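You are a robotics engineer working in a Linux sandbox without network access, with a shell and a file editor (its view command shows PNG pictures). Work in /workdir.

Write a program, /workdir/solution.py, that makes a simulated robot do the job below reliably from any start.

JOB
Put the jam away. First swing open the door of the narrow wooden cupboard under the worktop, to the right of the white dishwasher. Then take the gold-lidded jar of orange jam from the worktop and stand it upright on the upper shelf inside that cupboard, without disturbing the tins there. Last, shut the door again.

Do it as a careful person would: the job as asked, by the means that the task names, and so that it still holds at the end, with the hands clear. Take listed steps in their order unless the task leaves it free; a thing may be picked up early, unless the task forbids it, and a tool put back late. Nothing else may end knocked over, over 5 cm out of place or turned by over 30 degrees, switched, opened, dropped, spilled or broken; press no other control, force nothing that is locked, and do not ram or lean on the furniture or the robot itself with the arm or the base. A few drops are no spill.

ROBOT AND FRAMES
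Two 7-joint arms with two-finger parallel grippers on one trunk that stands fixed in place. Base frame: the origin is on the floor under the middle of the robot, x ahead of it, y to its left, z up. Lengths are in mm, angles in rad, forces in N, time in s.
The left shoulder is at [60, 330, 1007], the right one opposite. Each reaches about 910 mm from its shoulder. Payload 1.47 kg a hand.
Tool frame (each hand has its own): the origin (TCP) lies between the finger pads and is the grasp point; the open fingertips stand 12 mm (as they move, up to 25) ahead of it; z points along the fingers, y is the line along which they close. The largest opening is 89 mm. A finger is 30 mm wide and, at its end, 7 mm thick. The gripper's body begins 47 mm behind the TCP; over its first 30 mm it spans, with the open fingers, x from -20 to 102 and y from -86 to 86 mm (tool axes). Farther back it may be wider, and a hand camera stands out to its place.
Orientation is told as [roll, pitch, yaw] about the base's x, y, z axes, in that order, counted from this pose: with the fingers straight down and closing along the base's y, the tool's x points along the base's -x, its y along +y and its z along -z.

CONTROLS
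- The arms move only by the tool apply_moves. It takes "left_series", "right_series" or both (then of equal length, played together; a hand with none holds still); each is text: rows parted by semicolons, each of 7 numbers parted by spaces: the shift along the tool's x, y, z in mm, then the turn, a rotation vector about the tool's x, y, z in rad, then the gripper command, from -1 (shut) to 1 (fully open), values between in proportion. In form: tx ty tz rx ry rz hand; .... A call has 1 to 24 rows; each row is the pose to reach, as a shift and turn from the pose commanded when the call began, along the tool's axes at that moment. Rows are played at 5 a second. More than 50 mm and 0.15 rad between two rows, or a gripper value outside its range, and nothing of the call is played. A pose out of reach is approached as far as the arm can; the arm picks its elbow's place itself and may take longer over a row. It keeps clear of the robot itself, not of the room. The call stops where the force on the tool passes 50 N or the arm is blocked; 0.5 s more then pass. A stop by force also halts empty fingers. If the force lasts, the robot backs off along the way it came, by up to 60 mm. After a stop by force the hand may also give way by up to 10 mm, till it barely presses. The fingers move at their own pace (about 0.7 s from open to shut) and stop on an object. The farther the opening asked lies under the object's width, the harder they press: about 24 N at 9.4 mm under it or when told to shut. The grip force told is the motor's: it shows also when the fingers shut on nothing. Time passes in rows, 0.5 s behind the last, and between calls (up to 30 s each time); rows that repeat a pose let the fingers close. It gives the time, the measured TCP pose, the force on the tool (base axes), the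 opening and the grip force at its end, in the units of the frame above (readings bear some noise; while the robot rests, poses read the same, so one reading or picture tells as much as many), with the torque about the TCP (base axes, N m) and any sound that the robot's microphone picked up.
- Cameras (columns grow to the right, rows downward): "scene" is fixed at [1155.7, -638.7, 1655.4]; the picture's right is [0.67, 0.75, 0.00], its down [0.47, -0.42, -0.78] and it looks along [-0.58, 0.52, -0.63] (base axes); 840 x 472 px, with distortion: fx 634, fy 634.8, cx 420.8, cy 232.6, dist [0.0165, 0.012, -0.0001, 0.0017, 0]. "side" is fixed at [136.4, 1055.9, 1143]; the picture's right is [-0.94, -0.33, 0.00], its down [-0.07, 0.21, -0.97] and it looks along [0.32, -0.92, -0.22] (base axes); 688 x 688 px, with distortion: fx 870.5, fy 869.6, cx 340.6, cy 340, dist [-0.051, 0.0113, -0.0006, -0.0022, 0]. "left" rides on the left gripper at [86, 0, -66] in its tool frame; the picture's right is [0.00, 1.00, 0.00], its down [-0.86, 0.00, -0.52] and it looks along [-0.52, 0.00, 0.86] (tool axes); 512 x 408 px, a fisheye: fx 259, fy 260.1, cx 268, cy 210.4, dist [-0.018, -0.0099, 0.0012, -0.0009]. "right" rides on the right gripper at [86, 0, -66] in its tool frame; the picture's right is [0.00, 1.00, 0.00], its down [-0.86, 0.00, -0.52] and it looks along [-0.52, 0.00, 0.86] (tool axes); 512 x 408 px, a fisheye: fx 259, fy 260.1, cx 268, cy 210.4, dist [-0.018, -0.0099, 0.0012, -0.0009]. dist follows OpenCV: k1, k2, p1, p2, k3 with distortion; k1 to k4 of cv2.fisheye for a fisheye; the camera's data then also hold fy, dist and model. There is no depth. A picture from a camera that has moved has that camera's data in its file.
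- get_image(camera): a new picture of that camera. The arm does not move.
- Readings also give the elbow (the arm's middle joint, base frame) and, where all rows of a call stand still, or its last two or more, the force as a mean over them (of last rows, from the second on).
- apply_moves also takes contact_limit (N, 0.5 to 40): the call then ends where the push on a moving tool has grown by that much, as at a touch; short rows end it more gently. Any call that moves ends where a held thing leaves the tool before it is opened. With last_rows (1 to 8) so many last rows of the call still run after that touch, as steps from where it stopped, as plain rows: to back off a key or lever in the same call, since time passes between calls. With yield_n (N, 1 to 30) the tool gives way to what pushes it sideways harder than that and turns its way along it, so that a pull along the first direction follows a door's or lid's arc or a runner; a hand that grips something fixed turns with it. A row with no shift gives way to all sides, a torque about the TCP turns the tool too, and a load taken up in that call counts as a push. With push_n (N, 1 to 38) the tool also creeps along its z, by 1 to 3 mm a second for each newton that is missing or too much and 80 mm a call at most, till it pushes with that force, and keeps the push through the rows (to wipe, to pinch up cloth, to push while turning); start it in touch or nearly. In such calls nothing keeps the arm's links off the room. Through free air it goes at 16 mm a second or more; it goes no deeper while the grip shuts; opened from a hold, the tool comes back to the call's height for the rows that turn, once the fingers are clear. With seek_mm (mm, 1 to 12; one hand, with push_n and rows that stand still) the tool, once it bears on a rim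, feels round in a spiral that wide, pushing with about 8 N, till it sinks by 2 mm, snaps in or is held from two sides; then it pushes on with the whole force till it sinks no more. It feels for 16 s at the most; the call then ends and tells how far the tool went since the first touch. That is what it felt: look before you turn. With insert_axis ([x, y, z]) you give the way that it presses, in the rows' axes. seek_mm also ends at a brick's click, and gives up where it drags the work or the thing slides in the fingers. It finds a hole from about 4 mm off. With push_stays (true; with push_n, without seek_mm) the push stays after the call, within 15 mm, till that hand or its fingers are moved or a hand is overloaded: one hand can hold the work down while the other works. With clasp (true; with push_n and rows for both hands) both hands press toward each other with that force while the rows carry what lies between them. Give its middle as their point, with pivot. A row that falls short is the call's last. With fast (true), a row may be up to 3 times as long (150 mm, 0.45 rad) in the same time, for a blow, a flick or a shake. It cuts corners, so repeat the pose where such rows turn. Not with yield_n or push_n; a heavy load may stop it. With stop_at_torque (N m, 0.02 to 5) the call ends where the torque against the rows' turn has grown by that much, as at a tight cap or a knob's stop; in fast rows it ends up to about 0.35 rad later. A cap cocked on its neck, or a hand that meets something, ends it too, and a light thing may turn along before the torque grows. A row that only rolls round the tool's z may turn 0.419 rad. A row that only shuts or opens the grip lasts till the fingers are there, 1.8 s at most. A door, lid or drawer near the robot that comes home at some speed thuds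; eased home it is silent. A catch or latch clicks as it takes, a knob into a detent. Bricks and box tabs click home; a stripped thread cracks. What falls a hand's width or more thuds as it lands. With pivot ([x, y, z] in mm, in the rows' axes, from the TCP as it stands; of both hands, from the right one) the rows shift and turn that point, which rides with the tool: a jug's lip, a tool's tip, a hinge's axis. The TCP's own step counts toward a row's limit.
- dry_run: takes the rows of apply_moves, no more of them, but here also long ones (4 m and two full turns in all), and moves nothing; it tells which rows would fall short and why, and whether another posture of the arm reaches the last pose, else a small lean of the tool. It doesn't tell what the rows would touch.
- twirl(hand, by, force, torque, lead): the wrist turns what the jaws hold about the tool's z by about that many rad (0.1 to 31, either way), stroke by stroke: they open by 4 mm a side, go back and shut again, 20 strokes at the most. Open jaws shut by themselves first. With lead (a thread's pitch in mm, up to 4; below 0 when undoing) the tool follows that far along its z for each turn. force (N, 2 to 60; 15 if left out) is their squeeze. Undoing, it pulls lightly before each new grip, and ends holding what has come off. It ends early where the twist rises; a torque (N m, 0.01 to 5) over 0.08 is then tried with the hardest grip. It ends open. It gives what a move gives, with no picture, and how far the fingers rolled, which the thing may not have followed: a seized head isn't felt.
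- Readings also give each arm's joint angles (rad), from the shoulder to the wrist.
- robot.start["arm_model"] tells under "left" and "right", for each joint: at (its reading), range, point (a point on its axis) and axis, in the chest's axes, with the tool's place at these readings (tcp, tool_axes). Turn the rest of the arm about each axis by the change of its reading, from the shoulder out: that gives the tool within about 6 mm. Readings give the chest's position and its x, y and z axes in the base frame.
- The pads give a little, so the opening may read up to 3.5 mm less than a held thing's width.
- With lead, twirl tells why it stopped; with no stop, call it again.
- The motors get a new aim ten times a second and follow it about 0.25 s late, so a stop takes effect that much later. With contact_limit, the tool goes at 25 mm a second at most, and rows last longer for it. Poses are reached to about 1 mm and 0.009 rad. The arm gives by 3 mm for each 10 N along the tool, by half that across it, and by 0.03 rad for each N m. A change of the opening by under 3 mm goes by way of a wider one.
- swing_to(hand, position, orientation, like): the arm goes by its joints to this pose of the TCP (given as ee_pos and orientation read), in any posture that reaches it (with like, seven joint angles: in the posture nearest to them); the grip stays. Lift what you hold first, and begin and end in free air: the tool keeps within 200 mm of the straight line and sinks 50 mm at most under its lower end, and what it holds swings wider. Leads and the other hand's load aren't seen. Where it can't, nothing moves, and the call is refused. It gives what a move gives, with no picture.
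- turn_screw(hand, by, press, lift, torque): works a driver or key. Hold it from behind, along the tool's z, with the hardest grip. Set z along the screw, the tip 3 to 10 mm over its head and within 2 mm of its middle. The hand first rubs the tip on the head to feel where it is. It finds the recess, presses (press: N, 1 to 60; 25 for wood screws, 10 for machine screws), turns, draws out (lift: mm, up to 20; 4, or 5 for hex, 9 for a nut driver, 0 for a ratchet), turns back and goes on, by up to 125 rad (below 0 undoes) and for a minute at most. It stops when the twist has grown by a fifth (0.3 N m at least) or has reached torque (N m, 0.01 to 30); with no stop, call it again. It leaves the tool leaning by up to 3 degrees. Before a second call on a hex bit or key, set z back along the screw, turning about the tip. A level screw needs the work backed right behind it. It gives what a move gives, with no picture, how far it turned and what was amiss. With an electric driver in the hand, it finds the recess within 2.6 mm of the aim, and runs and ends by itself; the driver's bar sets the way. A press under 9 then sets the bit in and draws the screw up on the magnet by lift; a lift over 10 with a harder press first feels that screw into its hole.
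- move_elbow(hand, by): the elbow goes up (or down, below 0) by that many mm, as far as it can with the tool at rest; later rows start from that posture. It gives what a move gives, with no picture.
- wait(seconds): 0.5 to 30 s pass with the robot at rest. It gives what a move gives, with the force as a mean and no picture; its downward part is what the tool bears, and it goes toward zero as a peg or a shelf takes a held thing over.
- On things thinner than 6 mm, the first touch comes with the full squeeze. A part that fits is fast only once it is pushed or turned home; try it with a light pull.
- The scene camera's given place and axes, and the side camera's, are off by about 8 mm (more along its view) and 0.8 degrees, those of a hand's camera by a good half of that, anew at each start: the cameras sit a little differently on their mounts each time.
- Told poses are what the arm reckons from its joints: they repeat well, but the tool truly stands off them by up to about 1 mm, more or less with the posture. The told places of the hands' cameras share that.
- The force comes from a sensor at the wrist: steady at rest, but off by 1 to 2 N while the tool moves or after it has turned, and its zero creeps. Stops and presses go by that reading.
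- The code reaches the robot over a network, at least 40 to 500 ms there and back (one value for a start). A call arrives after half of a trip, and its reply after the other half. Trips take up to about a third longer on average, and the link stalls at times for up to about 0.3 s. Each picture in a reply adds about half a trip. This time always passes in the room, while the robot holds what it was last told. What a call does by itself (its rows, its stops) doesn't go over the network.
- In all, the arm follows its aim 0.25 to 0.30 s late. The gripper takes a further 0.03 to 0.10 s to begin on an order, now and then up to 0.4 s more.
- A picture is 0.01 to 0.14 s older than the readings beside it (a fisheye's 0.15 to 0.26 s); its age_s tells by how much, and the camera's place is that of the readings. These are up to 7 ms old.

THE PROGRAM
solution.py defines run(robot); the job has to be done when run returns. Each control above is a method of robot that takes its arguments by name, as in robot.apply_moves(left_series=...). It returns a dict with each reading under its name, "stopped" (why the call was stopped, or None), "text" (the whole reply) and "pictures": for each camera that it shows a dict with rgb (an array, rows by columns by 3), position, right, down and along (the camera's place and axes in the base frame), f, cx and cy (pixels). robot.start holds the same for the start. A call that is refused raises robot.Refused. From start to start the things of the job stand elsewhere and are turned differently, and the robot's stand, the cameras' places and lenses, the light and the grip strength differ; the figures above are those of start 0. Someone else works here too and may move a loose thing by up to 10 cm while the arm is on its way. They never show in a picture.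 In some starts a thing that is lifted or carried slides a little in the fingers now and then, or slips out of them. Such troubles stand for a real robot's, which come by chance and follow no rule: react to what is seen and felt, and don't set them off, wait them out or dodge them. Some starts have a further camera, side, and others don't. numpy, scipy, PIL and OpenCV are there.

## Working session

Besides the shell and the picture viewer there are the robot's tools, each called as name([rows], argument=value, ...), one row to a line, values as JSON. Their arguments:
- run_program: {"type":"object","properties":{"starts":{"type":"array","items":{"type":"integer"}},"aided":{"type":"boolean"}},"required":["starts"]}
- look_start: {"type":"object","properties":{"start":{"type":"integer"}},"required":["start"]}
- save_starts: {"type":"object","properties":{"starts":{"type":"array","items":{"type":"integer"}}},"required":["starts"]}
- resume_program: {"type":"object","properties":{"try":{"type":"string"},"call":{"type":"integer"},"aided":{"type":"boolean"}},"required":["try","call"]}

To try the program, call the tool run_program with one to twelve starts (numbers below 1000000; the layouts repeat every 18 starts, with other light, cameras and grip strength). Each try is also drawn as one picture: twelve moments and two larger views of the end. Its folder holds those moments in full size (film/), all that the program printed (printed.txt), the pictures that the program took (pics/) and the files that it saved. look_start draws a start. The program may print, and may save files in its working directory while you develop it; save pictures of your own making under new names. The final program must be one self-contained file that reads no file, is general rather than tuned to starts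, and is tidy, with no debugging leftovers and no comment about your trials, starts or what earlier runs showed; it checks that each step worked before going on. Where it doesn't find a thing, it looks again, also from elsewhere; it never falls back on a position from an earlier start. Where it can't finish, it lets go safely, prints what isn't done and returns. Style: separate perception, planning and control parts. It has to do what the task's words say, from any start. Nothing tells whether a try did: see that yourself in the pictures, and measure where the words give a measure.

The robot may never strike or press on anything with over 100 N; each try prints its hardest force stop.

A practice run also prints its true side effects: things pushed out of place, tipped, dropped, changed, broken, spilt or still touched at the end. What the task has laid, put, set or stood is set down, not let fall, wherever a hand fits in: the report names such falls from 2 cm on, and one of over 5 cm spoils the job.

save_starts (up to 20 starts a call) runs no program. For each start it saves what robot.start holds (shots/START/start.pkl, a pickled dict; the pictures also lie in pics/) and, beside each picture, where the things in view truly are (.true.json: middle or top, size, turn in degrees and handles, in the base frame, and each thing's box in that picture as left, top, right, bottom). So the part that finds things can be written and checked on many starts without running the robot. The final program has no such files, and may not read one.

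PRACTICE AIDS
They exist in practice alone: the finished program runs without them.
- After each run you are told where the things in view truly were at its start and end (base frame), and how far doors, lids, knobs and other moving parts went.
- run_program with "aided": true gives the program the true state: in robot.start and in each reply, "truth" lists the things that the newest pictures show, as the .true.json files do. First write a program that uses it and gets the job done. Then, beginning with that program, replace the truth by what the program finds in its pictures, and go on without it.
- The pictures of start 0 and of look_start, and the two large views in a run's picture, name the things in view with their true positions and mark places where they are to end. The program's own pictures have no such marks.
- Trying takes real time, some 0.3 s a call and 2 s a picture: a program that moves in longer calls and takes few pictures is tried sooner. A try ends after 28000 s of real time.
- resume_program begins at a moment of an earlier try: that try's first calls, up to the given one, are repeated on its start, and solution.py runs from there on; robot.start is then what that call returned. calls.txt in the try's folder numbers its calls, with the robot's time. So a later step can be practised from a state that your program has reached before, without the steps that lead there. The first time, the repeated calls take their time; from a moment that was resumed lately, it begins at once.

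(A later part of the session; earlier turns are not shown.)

```bash
cd /workdir && ls && wc -l src/* && cat src/e_job.py
```

```text
dev
pics
runs
shots
solution.py
src
start0
  138 src/a_model.py
  350 src/b_see.py
  361 src/c_plan.py
  140 src/d_control.py
  311 src/e_job.py
 1300 total
# ======================================================================================
# The job
# ======================================================================================

TRIES = 6
DOOR_TOLERANCE = 2 * DEG
HANDLE_OPENING, EDGE_OPENING = 42.0, 25.0
LEAST_JAR_GRIP = 45.0       # shut fingers that stand wider than this hold the jar
MOST_SAG = 20.0             # the jar is gripped anew if it has slid down by more on being lifted

# Where to look from (groups of places, tried in turn) and what to look at; cupboard frame.
WORKTOP_LOOKS = ([[(-110, -330, 1120), (-110, -230, 1120)], [(-40, -120, 1160), (-40, -60, 1160)],
                  [(0, -480, 1140), (-50, -430, 1180)]], (130, -280, 950))
SHELF_LOOKS = ([[(-110, -290, 690), (-110, -210, 690)], [(-120, -250, 760), (-120, -170, 760)],
                [(-140, -340, 730), (-160, -260, 820)]], (120, -230, SHELF_Z))


class Job:
    """Does the steps, checks each, and keeps what is known of cupboard, tins and jar."""

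    def __init__(self, robot):
        start = robot.start
        self.rig = Rig(robot)
        self.kinematics = {hand: Kinematics(start["arm_model"][hand], start["chest position"])
                           for hand in HANDS}
        self.cupboard = self.spots = self.jar = None
        self.arm = None                 # the arm at work
        self.grasp = None               # where the jar was last taken
        self.parked = set()
        self.mounts = {}
        views = [self.view(*entry) for entry in start["pictures"].items()]
        self.hand_views = [view for view in views if view.camera in HANDS]
        self.room_views = [view for view in views if view.camera not in HANDS]

    # ---- looking ---------------------------------------------------------------------

    def view(self, camera, picture=None):
        picture = picture or self.rig.picture(camera)
        tool = self.rig.arms[camera].frame if camera in HANDS else None
        return View(camera, picture, tool).mounted(self.mounts.get(camera, np.zeros(6)))

    def search(self, looks, finder):
        """Look from one place after another until the finder gives something."""
        groups, target = looks
        for places in groups:
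            route = self.begin(look_routes(*map(self.cupboard.to_base, (places, target))))
            if route:
                self.arm.move(route["come"])
                found = finder(self.view(route.hand))
                self.arm.move(route["leave"])
                if found is not None:
                    return found
        return None

    def search_jar(self, looks, surface):
        return self.search(looks, lambda view: find_jar([view], self.cupboard, surface))

    def check_door(self, expected):
        """Return a view that shows the door at the expected angle; else note the angle seen."""
        self.cupboard = replace(self.cupboard, door=expected)
        for camera in [self.arm.hand] + [view.camera for view in self.room_views]:
            view = self.view(camera)
            angle = measure_door(view, self.cupboard)
            if angle is None:
                continue
            if abs(angle - expected) < DOOR_TOLERANCE:
                return view
            self.cupboard = replace(self.cupboard, door=angle if angle > DOOR_TOLERANCE else 0.0)
            raise Trouble(f"the door stands at {angle / DEG:.0f} degrees, not {expected / DEG:.0f}")
        raise Trouble("no camera shows the door")

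    def jar_offset(self):
        """How far the jar is from its proper place between the fingers."""
        jar = measure_held_jar(self.view(self.arm.hand))
        if jar is None:
            raise Trouble("the hand's camera shows no upright jar between the fingers")
        position, axes = self.arm.frame
        return jar.at(GRIP_HEIGHT) - position - GRIP_AHEAD * axes[:, 2]

    # ---- getting about ---------------------------------------------------------------

    def planner(self, hand, alone=False):
        other_posture = None if alone else self.rig.arms[other_hand(hand)].posture
        return Planner(self.kinematics, hand, self.cupboard, self.jar, other_posture)

    def begin(self, routes):
        """Choose a route, park the other arm and go to the route's beginning; None if none fits."""
        routes = list(routes)
        best = [route for hand, arm in self.rig.arms.items()
                for route in self.planner(hand, alone=True).rank(routes, arm.posture)[:1]]
        for choice in sorted(best, key=lambda route: route.cost + (route.hand in self.parked)):
            idle = other_hand(choice.hand)
            if idle not in self.parked and self.bring_arm(idle, park_routes(idle)):
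                self.parked.add(idle)
            self.parked.discard(choice.hand)
            route = self.bring_arm(choice.hand, routes)
            if route:
                return route
        return None

    def bring_arm(self, hand, routes):
        """Swing an arm to the best route that it can follow from the posture it arrives in."""
        self.arm, planner = self.rig.arms[hand], self.planner(hand)
        for route in planner.rank(routes, self.arm.posture)[:8]:
            path = planner.joint_path(self.arm.posture, route.posture)
            if path:
                self.arm.swing(path, self.kinematics[hand])
                if planner.allows(route, self.arm.posture) and self.arm.can_follow(route.waypoints):
                    return route
        return None

    def grip(self, thing, width, tolerance, **options):
        self.arm.set_opening(0, **options)
        if abs(self.arm.opening - width) > tolerance:
            raise Trouble(f"the fingers shut to {self.arm.opening:.0f} mm, "
                          f"but {thing} is {width:.0f} mm wide")

    def back_off(self):
        """Let go without dropping anything, and lift the working hand clear."""
        arm = self.arm
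        if arm is None:
            return
        if self.grasp is not None and arm.grip < 0 and arm.opening > LEAST_JAR_GRIP:
            if np.linalg.norm((arm.pose - self.grasp)[:2]) > 10:
                arm.move([*way_out(self.cupboard, arm.pose), shifted(self.grasp, 55 * UP)], STEADY)
            arm.lower_to_touch(arm.pose[2] - self.grasp[2] + 10)
        self.grasp = None
        arm.set_opening(arm.opening + 30)
        if arm.pose[2] < TRAVEL_Z - 10:
            free = shifted(arm.pose, -70 * arm.frame[1][:, 2])
            arm.move([free, *way_out(self.cupboard, free)], STEADY)
        arm.set_opening(FULL_OPENING)

    def attempt(self, step):
        for tries_left in reversed(range(TRIES)):
            try:
                return step()
            except Trouble as trouble:
                self.back_off()
                if not tries_left:
                    raise
                print(f"Trying again: {trouble}.")

    # ---- the room --------------------------------------------------------------------

    def survey(self):
        for yaw in (None, 0.0, -40 * DEG, 40 * DEG):
            if yaw is not None:
                for hand, arm in self.rig.arms.items():
                    arm.follow([np.r_[arm.pose[:2], TRAVEL_Z + 90, yaw, -15 * DEG]])
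                    self.hand_views.append(self.view(hand))
            fit = fit_cupboard(self.hand_views, find_cupboard(self.hand_views + self.room_views))
            if fit:
                break
        else:
            raise Trouble("no picture shows the cupboard's door")
        self.cupboard, self.mounts = fit
        views = [view.mounted(self.mounts[view.camera]) for view in self.hand_views]
        self.jar = (find_jar(views, self.cupboard, JAR_AREA)
                    or find_jar(self.room_views[:1], self.cupboard, JAR_AREA)
                    or self.search_jar(WORKTOP_LOOKS, JAR_AREA))
        if self.jar is None:
            raise Trouble("no picture shows the jar on the worktop")

    def inspect_shelf(self):
        tins = self.search(SHELF_LOOKS, lambda view: find_tins(view, self.cupboard))
        if tins is None:
            raise Trouble("no picture shows where the tins stand")
        self.spots = shelf_spots(tins)
        if not self.spots:
            raise Trouble("the picture shows no room for jar and hand beside the tins")

    # ---- the door --------------------------------------------------------------------

    def open_door(self):
        if self.cupboard.door < AJAR - DOOR_TOLERANCE:
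            self.swing_by_handle(AJAR)
        if self.cupboard.door < WIDE_OPEN - 2 * DOOR_TOLERANCE:
            self.swing_by_edge(WIDE_OPEN)

    def shut_door(self):
        if self.cupboard.door > AJAR + 2 * DOOR_TOLERANCE:
            self.swing_by_edge(AJAR)
        if self.cupboard.door > DOOR_TOLERANCE:
            self.swing_by_handle(0.0)

    def swing_by_handle(self, end):
        route = self.begin(handle_routes(self.cupboard, end))
        if route is None:
            raise Trouble("neither arm has a free way to the door's handle")
        arm = self.arm
        views = [self.check_door(self.cupboard.door)]
        arm.move(route["come"])
        if self.cupboard.door == 0:
            views += [*self.hand_views, self.view(arm.hand)]
            fit = fit_cupboard(views, self.cupboard)
            if fit:
                self.cupboard, self.mounts = fit
                route = list(handle_routes(self.cupboard, end))[route.number]
        arm.set_opening(HANDLE_OPENING)
        arm.move(route["take"], STEADY)
        self.grip("the handle", HANDLE_THICKNESS, 4, yield_n=4)
        if end > 0:
            arm.move(route["swing"], GENTLE)
        else:
            *arc, home = route["swing"]
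            arm.move([arm.pose, *arc], GENTLE)
            arm.follow([home, shifted(home, 8 * heading(self.cupboard.yaw))], CREEP, contact_limit=8)
        arm.set_opening(HANDLE_OPENING)
        arm.move(route["free"], STEADY)
        arm.set_opening(FULL_OPENING)
        arm.move(route["leave"])
        self.check_door(end)

    def swing_by_edge(self, end):
        """Swing the door by its top edge, in stages if no arm can follow it all the way."""
        route = self.begin(edge_routes(self.cupboard, end))
        if route is None:
            if abs(end - self.cupboard.door) < 20 * DEG:
                raise Trouble("neither arm has a free way to the door's top edge")
            self.swing_by_edge((self.cupboard.door + end) / 2)
            self.swing_by_edge(end)
            return
        arm = self.arm
        self.check_door(self.cupboard.door)
        arm.move(route["come"])
        arm.move(route["take"], STEADY)
        self.grip("the door", DOOR_THICKNESS, 4)
        arm.set_opening(EDGE_OPENING)
        arm.move(route["swing"], STEADY)
        self.grip("the door", DOOR_THICKNESS, 4)
        arm.set_opening(FULL_OPENING)
        arm.move(route["free"] + route["leave"])
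        self.check_door(end)

    # ---- the jar ---------------------------------------------------------------------

    def put_jar_away(self):
        if self.jar is None:
            self.jar = (find_jar([self.view(self.arm.hand)], self.cupboard, JAR_AREA)
                        or self.search_jar(WORKTOP_LOOKS, JAR_AREA)
                        or self.search_jar(SHELF_LOOKS, SHELF))
        if self.jar is None:
            raise Trouble("no picture shows the jar on the worktop or on the shelf")
        if self.jar.foot[2] > DOOR_TOP:
            self.stand_jar(self.take_jar())
        if not self.jar.upright:
            raise Trouble("the jar lies on its side on the shelf")

    def jar_routes(self):
        shoulders = {hand: arm.shoulder for hand, arm in self.kinematics.items()}
        return list(jar_routes(self.cupboard, self.jar, self.spots, shoulders))

    def take_jar(self):
        """Close in on the jar, aiming anew at each station, grip it and lift it."""
        route = self.begin(self.jar_routes())
        if route is None:
            raise Trouble("neither arm has a free way from the jar to the shelf")
        arm, number = self.arm, route.number
        for legs, leeway in ((("come", "near"), 30), (("close",), 15), (("take",), 8)):
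            known = self.jar
            self.jar = find_jar([self.view(arm.hand)], self.cupboard, JAR_AREA)
            if self.jar is None:
                raise Trouble("the hand's camera doesn't show the jar where it was")
            moved = max(np.linalg.norm(self.jar.at(height) - known.at(height))
                        for height in (0, LID_HEIGHT))
            if moved > leeway:
                raise Trouble(f"the jar is {moved:.0f} mm from where it was last seen")
            route = self.jar_routes()[number]
            arm.move([pose for leg in legs for pose in route[leg]], STEADY)
        self.jar = None
        offset = np.linalg.norm(self.jar_offset())
        if offset > 12:
            raise Trouble(f"the jar is {offset:.0f} mm from the middle of the fingers")
        self.grasp = arm.pose
        self.grip("the jar", 2 * JAR_RADIUS, 6)
        arm.move(route["lift"], STEADY)
        sag = -self.jar_offset()[2]
        if sag > MOST_SAG:
            raise Trouble(f"the jar has slid {sag:.0f} mm down in the fingers")
        return route

    def stand_jar(self, route):
        """Carry the jar into the cupboard, set it down by touch and see that it stands there."""
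        arm = self.arm
        arm.move(route["carry"], LADEN)
        sag = -self.jar_offset()[2]
        arm.move([shifted(pose, sag * UP) for pose in (arm.pose, *route["enter"])], STEADY)
        arm.lower_to_touch(HOVER + 12)
        arm.set_opening(FULL_OPENING)
        arm.move(route["free"], STEADY)
        self.jar = find_jar([self.view(arm.hand)], self.cupboard, SHELF)
        arm.move(route["leave"])
        if self.jar is None:
            raise Trouble("the hand's camera doesn't show the jar on the shelf")


def run(robot):
    job = Job(robot)
    steps = {"finding the cupboard and the jar": job.survey,
             "opening the door": job.open_door,
             "finding room on the upper shelf": job.inspect_shelf,
             "standing the jar there": job.put_jar_away,
             "shutting the door": job.shut_door}
    for done, step in enumerate(steps.values()):
        try:
            job.attempt(step)
        except Trouble as trouble:
            print(f"Stopped: {trouble}.  Not done: {', '.join(list(steps)[done:])}.")
            return
    print("Done: the jar stands on the upper shelf and the door is shut.")
```

```bash
cd /workdir && cat src/a_model.py src/b_see.py
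```

```text
"""Put the jam away: open the cupboard, stand the jar on its upper shelf, shut the door.

The file has five parts: the shapes of things, perception, planning, control and the job.
Lengths are in mm and angles in rad.  The fingers always close along a level line, so a tool
pose is five numbers: x, y, z, yaw and tilt.  With a negative tilt the fingers point towards
the yaw and the camera is underneath; with a positive one they point away, camera on top.
"""
from copy import copy
from dataclasses import dataclass, replace
from itertools import product

import cv2
import numpy as np
from scipy.ndimage import binary_dilation, binary_opening, grey_closing, map_coordinates
from scipy.optimize import least_squares
from scipy.spatial import ConvexHull
from scipy.spatial.transform import Rotation

# ======================================================================================
# Shapes of things
# ======================================================================================

DEG = np.pi / 180
HANDS = ("left", "right")
UP = np.array([0.0, 0.0, 1.0])
FINGERS_DOWN = np.diag([-1.0, 1.0, -1.0])
FULL_OPENING = 89.0

# Cupboard frame: origin on the floor under the hinge, x into the cupboard, y to the left.
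# A box is (low corner, high corner).
WORKTOP_Z, SHELF_Z = 900.0, 519.0
DOOR_WIDTH, DOOR_THICKNESS, DOOR_BOTTOM, DOOR_TOP = 446.5, 18.0, 157.0, 866.0
HANDLE = np.array([-40.0, -412.0, 745.0])
HANDLE_THICKNESS = 12.0
WORKTOP = ((-25, -460, 871), (620, 2000, WORKTOP_Z))
DOOR = ((0, -DOOR_WIDTH, DOOR_BOTTOM), (DOOR_THICKNESS, 2, DOOR_TOP))
DOOR_HANDLE = ((-47, -420, 672), (0, -404, 818))
JAR_AREA = ((-25, -460, 871), (400, 130, WORKTOP_Z))       # the worktop over the cupboard
SHELF = ((35, -426, 501), (559, -20, SHELF_Z))
FURNITURE = (
    WORKTOP,
    ((18, -450, 0), (620, -430, 868)),           # right side of the cupboard
    ((18, -18, 0), (620, 30, 868)),              # left side
    ((18, -450, 848), (620, 0, 868)),            # top rail
    ((25, -450, 0), (620, 0, SHELF_Z)),          # shelf and all below it
    ((-60, 30, 0), (620, 2000, 868)),            # dishwasher with its handle and buttons
    ((340, -460, 900), (620, 2000, 1220)),       # kettle and rolls at the back
    ((20, 140, 900), (620, 2000, 1060)),         # dish rack
    ((260, -460, 1380), (620, 2000, 2400)),      # wall cupboards
    ((-3000, -1300, 0), (700, -1035, 2400)),     # side wall with its switch
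    ((620, -1300, 0), (900, 2000, 2400)),        # back wall
)

# Base frame.
TRUNK = (
    ((-140, -465, 675), (162, 465, 740)),        # crossbeam
    ((-90, -90, 0), (90, 90, 680)),              # pillar
    ((-135, -30, 740), (-70, 30, 1450)),         # mast
    ((-140, -75, 1420), (10, 75, 1570)),         # head
)

# Heights count from the jar's bottom.
JAR_RADIUS, JAM_HEIGHT, LID_HEIGHT = 36.0, 72.0, 99.0
LID_RIMS = ((92.0, 29.3), (105.5, 29.1))         # height and radius


class Trouble(Exception):
    """A step did not work; the message says what was seen or felt."""


def other_hand(hand):
    return HANDS[1 - HANDS.index(hand)]


def wrap(angle):
    return (angle + np.pi) % (2 * np.pi) - np.pi


def unit(vectors):
    return vectors / (np.linalg.norm(vectors, axis=-1, keepdims=True) + 1e-12)


def heading(yaw):
    return np.array([np.cos(yaw), np.sin(yaw), 0.0])


def bearing(vector):
    return np.arctan2(vector[1], vector[0])


def spin(points, angle):
    """Turn points about the vertical; the angle may be an array that broadcasts with them."""
    x, y, z = np.moveaxis(np.asarray(points, float), -1, 0)
    c, s = np.cos(angle), np.sin(angle)
    return np.stack(np.broadcast_arrays(c * x - s * y, s * x + c * y, z), -1)


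def tool_axes(poses):
    """The rotation matrices (columns: the tool's x, y, z) of one pose or an array of them."""
    poses = np.asarray(poses, float)
    turn = Rotation.from_euler("yz", poses[..., [4, 3]].reshape(-1, 2)).as_matrix()
    return (turn @ FINGERS_DOWN).reshape(poses.shape[:-1] + (3, 3))


def shifted(pose, shift):
    return np.r_[pose[:3] + shift, pose[3:]]


@dataclass(frozen=True)
class Cupboard:
    """Where the cupboard's frame lies in the base frame, and how far its door is open."""
    x: float
    y: float
    yaw: float
    door: float = 0.0

    def to_base(self, points, swing=0.0):
        """Base coordinates of cupboard points, or of door points with the door at `swing`."""
        return spin(points, self.yaw - swing) + [self.x, self.y, 0.0]

    def to_local(self, points, swing=0.0):
        return spin(np.asarray(points) - [self.x, self.y, 0.0], swing - self.yaw)


@dataclass(frozen=True)
class Jar:
    """The middle of the jar's bottom and the direction from there to its lid."""
    foot: np.ndarray
    axis: np.ndarray

    @property
    def upright(self):
        return self.axis[2] > 0.9

    def at(self, height):
        return self.foot + height * self.axis


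# ======================================================================================
# Perception
# ======================================================================================

MOUNT_SPREAD = [3, 3, 5, 0.006, 0.006, 0.006]    # of a hand camera's place and turn
# The open gripper's right half in the tool frame: its pad, and all that hides the room.
FINGER_PAD = ((-14.5, 44.4, -20), (14.5, 51.7, 11))
GRIPPER_HALF = (((-19, 39, -35), (19, 57, 17)), ((-22, 30, -80), (26, 95, -17)),
                ((-40, 0, -150), (36, 60, -43)))
LEAST_STEP = {"warmth": 0.1, "coolness": 0.1, "gold": 0.13, "light": 0.12, "dark": 0.25}


def corners(box):
    return np.array(list(product(*zip(*box))), float)


def crosses(eye, points, box):
    """Which of the lines from the eye to the points pass through the box."""
    ends = (np.array(box, float) - eye[..., None, :]) / (points - eye + 1e-9)[..., None, :]
    return ends.min(-2).max(-1).clip(0) < ends.max(-2).min(-1).clip(None, 1)


class View:
    """A picture, the camera that took it, and the colour measures that things are found by."""

    def __init__(self, camera, picture, tool=None):
        self.camera, self.tool = camera, tool
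        self.position = self.told_position = np.array(picture["position"], float)
        self.axes = self.told_axes = np.array([picture[key] for key in ("right", "down", "along")])
        self.focal = np.array([picture["f"], picture.get("fy", picture["f"])])
        self.centre = np.array([picture["cx"], picture["cy"]])
        self.fisheye = picture.get("model") == "fisheye"
        self.distortion = np.array(picture.get("dist", np.zeros(5)), float)
        rgb = cv2.GaussianBlur(np.asarray(picture["rgb"], np.float32), (0, 0), 0.8)
        red, green, blue = np.moveaxis(np.log(rgb + 8), -1, 0)
        light = np.log(rgb.mean(-1) + 8)
        lit = rgb.mean(-1) > 25
        warmth = red - blue - np.quantile((red - blue)[lit], 0.25)
        redness = red - green - np.quantile((red - green)[lit], 0.25)
        gold = (warmth - 1.8 * redness).clip(0, 0.6)
        gold = np.where(rgb[..., 0] > 220, grey_closing(gold, 11), gold)        # fill in glints
        warmth -= 3 * (redness - 0.65 * warmth - 0.05).clip(0)      # red is not wood, jam or gold
        self.channels = {"warmth": warmth, "coolness": -warmth, "gold": gold,
                         "light": light, "dark": -light}

    def mounted(self, error):
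        """This view with its camera shifted and turned by `error`, in the camera's axes."""
        view = copy(self)
        view.position = self.told_position + error[:3] @ self.told_axes
        view.axes = Rotation.from_rotvec(error[3:]).as_matrix() @ self.told_axes
        return view

    def project(self, points):
        """The pixels of points, and which of them lie in the picture."""
        x, y, z = np.moveaxis((points - self.position) @ self.axes.T, -1, 0)
        aside = np.hypot(x, y) + 1e-9
        angle = np.arctan2(aside, z)
        if self.fisheye:
            scale = angle * np.polyval([*self.distortion[3::-1], 1], angle ** 2) / aside
            x, y, inside = x * scale, y * scale, angle < 1.03
        else:
            k1, k2, p1, p2, k3 = self.distortion
            x, y, inside = x / z.clip(1), y / z.clip(1), angle < 0.95
            square = x * x + y * y
            scale = np.polyval([k3, k2, k1, 1], square) + 2 * (p1 * y + p2 * x)
            x, y = x * scale + p2 * square, y * scale + p1 * square
        pixels = np.stack([x, y], -1) * self.focal + self.centre
        size = np.array(self.channels["light"].shape[::-1])
        return pixels, inside & ((pixels > 1) & (pixels < size - 2)).all(-1)

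    def sample(self, channel, points, past_gripper=True):
        """A colour measure at the points, and which of them the picture shows."""
        pixels, shown = self.project(points)
        if past_gripper and self.tool is not None:
            eye, local = self.to_tool(self.position), self.to_tool(points)
            for mirror, box in product(([1, 1, 1], [1, -1, 1]), GRIPPER_HALF):
                shown &= ~crosses(eye * mirror, local * mirror, box)
        values = map_coordinates(self.channels[channel], np.moveaxis(pixels[..., ::-1], -1, 0),
                                 order=1, mode="nearest")
        return values, shown

    def to_tool(self, points):
        return (points - self.tool[0]) @ self.tool[1]


@dataclass
class Outline:
    """The outline in one view of a convex body, inside which a colour measure is high."""
    view: View
    vertices: np.ndarray
    channel: str
    wanted: callable = None         # tells which points of the outline are to be used
    past_gripper: bool = True
    reach: float = np.inf           # it is left out of wider searches, which could mislead it


class Trace:
    """The edges that a picture shows near an outline, within `reach` pixels."""

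    def __init__(self, outline, reach):
        view = outline.view
        hull = ConvexHull(np.vstack([outline.vertices, view.position]), qhull_options="QJ")
        grazing = hull.simplices.max(1) == len(outline.vertices)
        ends = np.sort(hull.simplices[grazing], axis=1)[:, :2]
        sights = unit(outline.vertices[ends] - view.position)
        counts = np.ceil(np.linalg.norm(sights[:, 0] - sights[:, 1], axis=1) / 0.02).astype(int)
        self.ends = np.repeat(ends, counts, axis=0)
        self.shares = np.array([(step + 0.5) / count for count in counts for step in range(count)])
        self.outward = np.repeat(hull.equations[grazing, :3], counts, axis=0)

        points = self.points(outline)
        offsets = np.arange(-reach - 2, reach + 2.1, 0.5)[:, None] / view.focal[0]
        ranges = np.linalg.norm(points - view.position, axis=1, keepdims=True)
        probes = points[:, None] + offsets * (ranges * self.outward)[:, None]
        values, shown = view.sample(outline.channel, probes, outline.past_gripper)
        steps = (values[:, :-8] - values[:, 8:]) * (shown[:, :-8] & shown[:, 8:])
        near_best = np.abs(np.arange(steps.shape[1]) - steps.argmax(1)[:, None]) <= 5
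        weights = (steps - 0.6 * steps.max(1, keepdims=True)).clip(0) * near_best + 1e-12
        edges = (weights[..., None] * probes[:, 4:-4]).sum(1) / weights.sum(1, keepdims=True)
        self.rays = unit(edges - view.position) @ view.axes.T
        self.expected = shown[:, 2 * reach:2 * reach + 9].all(1)
        if outline.wanted:
            self.expected &= outline.wanted(points)
        self.found = (self.expected & (steps.max(1) > LEAST_STEP[outline.channel])
                      & (reach <= outline.reach))

    def points(self, outline):
        first, second = np.moveaxis(outline.vertices[self.ends], 1, 0)
        return first + self.shares[:, None] * (second - first)

    def misses(self, outline):
        """By how many pixels this outline lies outside each edge that was found."""
        view = outline.view
        apart = unit(self.points(outline) - view.position) - self.rays @ view.axes
        return view.focal[0] * (apart * self.outward).sum(1)[self.found]


def fit_outlines(outlines_of, guess, spread, reaches):
    """The numbers near `guess` whose outlines best meet the pictures' edges.

    Also returns, for each outline, how many of its points met an edge and how many should have.
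    """
    guess, spread = np.array(guess, float), np.array(spread, float)
    change = np.zeros(len(guess))
    for reach in reaches:
        traces = [Trace(outline, reach) for outline in outlines_of(guess + spread * change)]

        def misses_at(trial):
            outlines = outlines_of(guess + spread * trial)
            return [trace.misses(outline) for trace, outline in zip(traces, outlines)]

        def residuals(trial):
            misses, scale = np.concatenate(misses_at(trial)), reach / 4
            return np.r_[scale * np.sign(misses) * np.sqrt(np.log1p((misses / scale) ** 2)), trial]

        change = least_squares(residuals, change, method="lm", ftol=1e-3).x
    return guess + spread * change, np.array(
        [((np.abs(misses) < 2).sum(), trace.expected.sum())
         for trace, misses in zip(traces, misses_at(change))])


def well_met(tally, least_points, least_share):
    met, expected = tally.reshape(-1, 2).sum(0)
    return met >= max(least_points, least_share * expected)


def finger_outlines(view):
    def clear_of_linkage(points):
        _, y, z = view.to_tool(points).T
        return (z > 1) | ((np.abs(y) < 45) & (z > -18))

    position, axes = view.tool
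    return [Outline(view, position + (corners(FINGER_PAD) * [1, side, 1]) @ axes.T, "dark",
                    clear_of_linkage, past_gripper=False) for side in (-1, 1)]


def door_outline(view, cupboard):
    def past_worktop(points):
        return ~crosses(cupboard.to_local(view.position), cupboard.to_local(points), WORKTOP)

    return Outline(view, cupboard.to_base(corners(DOOR), cupboard.door), "warmth", past_worktop)


def worktop_outlines(view, cupboard):
    """The worktop's bright top, and its lower edge where that passes before the shut door."""
    def near_corner(points):
        x, y, _ = cupboard.to_local(points).T
        return (x < 330) & (y < 300)

    def before_door(points):
        x, y, z = cupboard.to_local(points).T
        return (x < 0) & (-DOOR_WIDTH < y) & (y < 0) & (z < WORKTOP_Z - 20)

    low, high = np.array(WORKTOP).clip(None, [400, 400, WORKTOP_Z])
    top = corners((low, high))[1::2]
    return [Outline(view, cupboard.to_base(top), "light", near_corner, reach=5),
            Outline(view, cupboard.to_base(corners((low, high))), "coolness", before_door)]


def cupboard_scores(views, places):
    """How well each (x, y, yaw) puts a wooden door where wood is seen, with none round it."""
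    face = np.array(list(product([0], np.arange(-560, 250, 75), np.arange(230, 800, 110))), float)
    wooden = np.where((face[:, 1] < 0) & (face[:, 1] > -DOOR_WIDTH), 1.0, -1.0)
    origins, yaws = places * [1, 1, 0], places[:, 2]
    points = spin(face, yaws[:, None]) + origins[:, None]
    scores = np.zeros(len(places))
    for view in views:
        eyes = spin(view.position - origins, -yaws)[:, None]
        warmth, shown = view.sample("warmth", points)
        shown &= ~crosses(eyes, face, WORKTOP)
        facing = np.sqrt(unit(face - eyes)[..., 0].clip(0))
        wood = ((warmth - 0.2) / 0.15).clip(0, 1)
        scores += (shown * facing * np.where(wooden > 0, wood - 0.3, -wood)).sum(1)
    return scores


def find_cupboard(views):
    """A rough place of the cupboard from views of its shut door."""
    steps = np.array([60, 60, 10 * DEG])
    places = np.array(list(product(np.arange(450, 1000, steps[0]), np.arange(-450, 600, steps[1]),
                                   np.arange(-80 * DEG, 55 * DEG, steps[2]))))
    for kept in (40, 20, 10):
        best = places[np.argsort(-cupboard_scores(views, places))[:kept]]
        steps /= 2
        places = (best[:, None] + steps * list(product((-1, 0, 1), repeat=3))).reshape(-1, 3)
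        places = np.unique(places.round(4), axis=0)
    return Cupboard(*places[cupboard_scores(views, places).argmax()])


def fit_cupboard(views, rough):
    """The cupboard's exact place and the hand cameras' mounting errors, or None if it isn't there."""
    def unpack(numbers):
        return Cupboard(*numbers[:3]), dict(zip(HANDS, numbers[3:].reshape(2, 6)))

    def outlines_of(numbers):
        cupboard, mounts = unpack(numbers)
        mounted = [view.mounted(mounts[view.camera]) for view in views]
        return [door_outline(view, cupboard) for view in mounted] + [
            outline for view in mounted
            for outline in worktop_outlines(view, cupboard) + finger_outlines(view)]

    numbers, tally = fit_outlines(outlines_of, np.r_[rough.x, rough.y, rough.yaw, np.zeros(12)],
                                  [50, 50, 0.1] + 2 * MOUNT_SPREAD, (24, 24, 16, 10, 6, 5, 3))
    return unpack(numbers) if well_met(tally[:len(views)], 50, 0.5) else None


def measure_door(view, cupboard):
    """The angle that the door stands at, or None if the view doesn't show it."""
    def outlines_of(numbers):
        return [door_outline(view, replace(cupboard, door=numbers[0]))]

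    def support(angle):
        return Trace(outlines_of([angle])[0], 5).found.sum()

    guesses = [cupboard.door, max(np.arange(0, 110, 1.5) * DEG, key=support)]
    (angle,), tally = max((fit_outlines(outlines_of, [guess], [0.2], (12, 6, 4))
                           for guess in guesses), key=lambda fit: fit[1][0, 0])
    return angle if well_met(tally, 25, 0.4) else None


def surface_grid(box, step):
    """Points on the top of a box, as rows along x and columns along y."""
    (x0, y0, _), (x1, y1, z) = box
    x, y = np.mgrid[x0:x1:step, y0:y1:step]
    return np.stack([x, y, np.full(x.shape, z)], -1)


def lid_outline(view, jar):
    def clear_of_jam(points):
        sights = unit(points - view.position)
        return np.linalg.norm(np.cross(sights, jar.at(58) - view.position), axis=1) > 41

    across = unit(np.cross(jar.axis, [1, 1, 1]))
    ring = Rotation.from_rotvec(np.arange(0, 360, 12)[:, None] * DEG * jar.axis).apply(across)
    return Outline(view, np.vstack([jar.at(height) + radius * ring for height, radius in LID_RIMS]),
                   "gold", clear_of_jam)


def jar_scores(view, jars):
    """How well each of an array of jars puts a lid on a gold patch of its size, over jam."""
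    def share(channel, low, high, points):
        values, shown = view.sample(channel, np.array(points))
        return (shown * ((values - low) / (high - low)).clip(0, 1)).mean(0)

    lid, jam = jars.at(LID_HEIGHT), jars.at(JAM_HEIGHT)
    sight = unit(lid - view.position)
    across = unit(np.cross(sight, jars.axis))
    back, beyond = np.cross(jars.axis, across), np.cross(across, sight)
    rim = 18 + 30 * np.abs((back * beyond).sum(-1, keepdims=True))
    return (share("gold", 0.22, 0.42, [lid + 22 * way for way in (across, -across, back, -back)])
            - share("gold", 0.22, 0.42, [lid + 44 * across, lid - 44 * across, lid + rim * beyond])
            + share("warmth", 0.4, 0.8, [jam + side * across - 28 * back for side in (-15, 15)]) / 3)


def fit_jar(views, rough, spread, reaches):
    """The jar near a rough one that meets the lid's edges, and the share of them that it meets."""
    def unpack(numbers):
        axis = Rotation.from_rotvec(numbers[3:]).apply(rough.axis)
        return Jar(rough.at(LID_HEIGHT) + numbers[:3] - LID_HEIGHT * axis, axis)

    numbers, tally = fit_outlines(lambda trial: [lid_outline(view, unpack(trial)) for view in views],
                                  np.zeros(6), spread, reaches)
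    met, expected = tally.sum(0)
    return unpack(numbers), met / max(expected, 12)


def find_jar(views, cupboard, surface):
    """The jar that stands or lies on a surface, or None."""
    places = cupboard.to_base(surface_grid(surface, 9)).reshape(-1, 3)
    headings = spin([1, 0, 0], np.arange(0, 360, 15) * DEG)
    standing = Jar(places, np.tile(UP, (len(places), 1)))
    lying = Jar(np.repeat(places + JAR_RADIUS * UP, len(headings), 0),
                np.tile(headings, (len(places), 1)))
    found = []
    for jars, bonus in ((standing, 0.3), (lying, 0)):
        scores = sum(jar_scores(view, jars) for view in views)
        best = scores.argmax()
        if scores[best] > 0.55:
            jar, share = fit_jar(views, Jar(jars.foot[best], jars.axis[best]),
                                 [15, 15, 1, 0, 0, 0.3], (10, 6, 4))
            if share > 0.4:
                found.append((share + scores[best] / len(views) + bonus, jar))
    return max(found, key=lambda entry: entry[0])[1] if found else None


def measure_held_jar(view):
    """The upright jar between the fingers of the hand that took the view, or None."""
    offsets = np.array(list(product(range(-24, 25, 4), range(-24, 25, 4), range(-104, -35, 4))))
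    jars = Jar(view.tool[0] + offsets, np.tile(UP, (len(offsets), 1)))
    scores = jar_scores(view, jars)
    rough = Jar(jars.foot[scores > scores.max() - 0.05].mean(0), UP)
    jar, share = fit_jar([view], rough, [10, 10, 10, 0, 0, 0], (30, 16, 8, 4))
    return jar if share > 0.4 else None


def find_tins(view, cupboard):
    """The shelf's points (cupboard frame) that aren't seen to be bare, or None if no tin shows."""
    points = surface_grid(SHELF, 4)[:100, 4:-4]
    light, shown = view.sample("light", cupboard.to_base(points))
    x, y, _ = np.moveaxis(points / 400, -1, 0)
    terms = np.stack([np.ones_like(x), x, y, y * y], -1)
    bare = shown & (light > np.quantile(light[shown], 0.2))
    for _ in range(4):
        excess = light - terms @ np.linalg.lstsq(terms[bare], light[bare], rcond=None)[0]
        bare = shown & (np.abs(excess) < 0.2)
    limit = min(-0.22, 0.45 * np.quantile(excess[shown], 0.01))
    dark = binary_opening(shown & (excess < limit), np.ones((2, 2)))
    return points[binary_dilation(dark, np.ones((3, 3))) | ~shown] if dark.sum() > 80 else None
```

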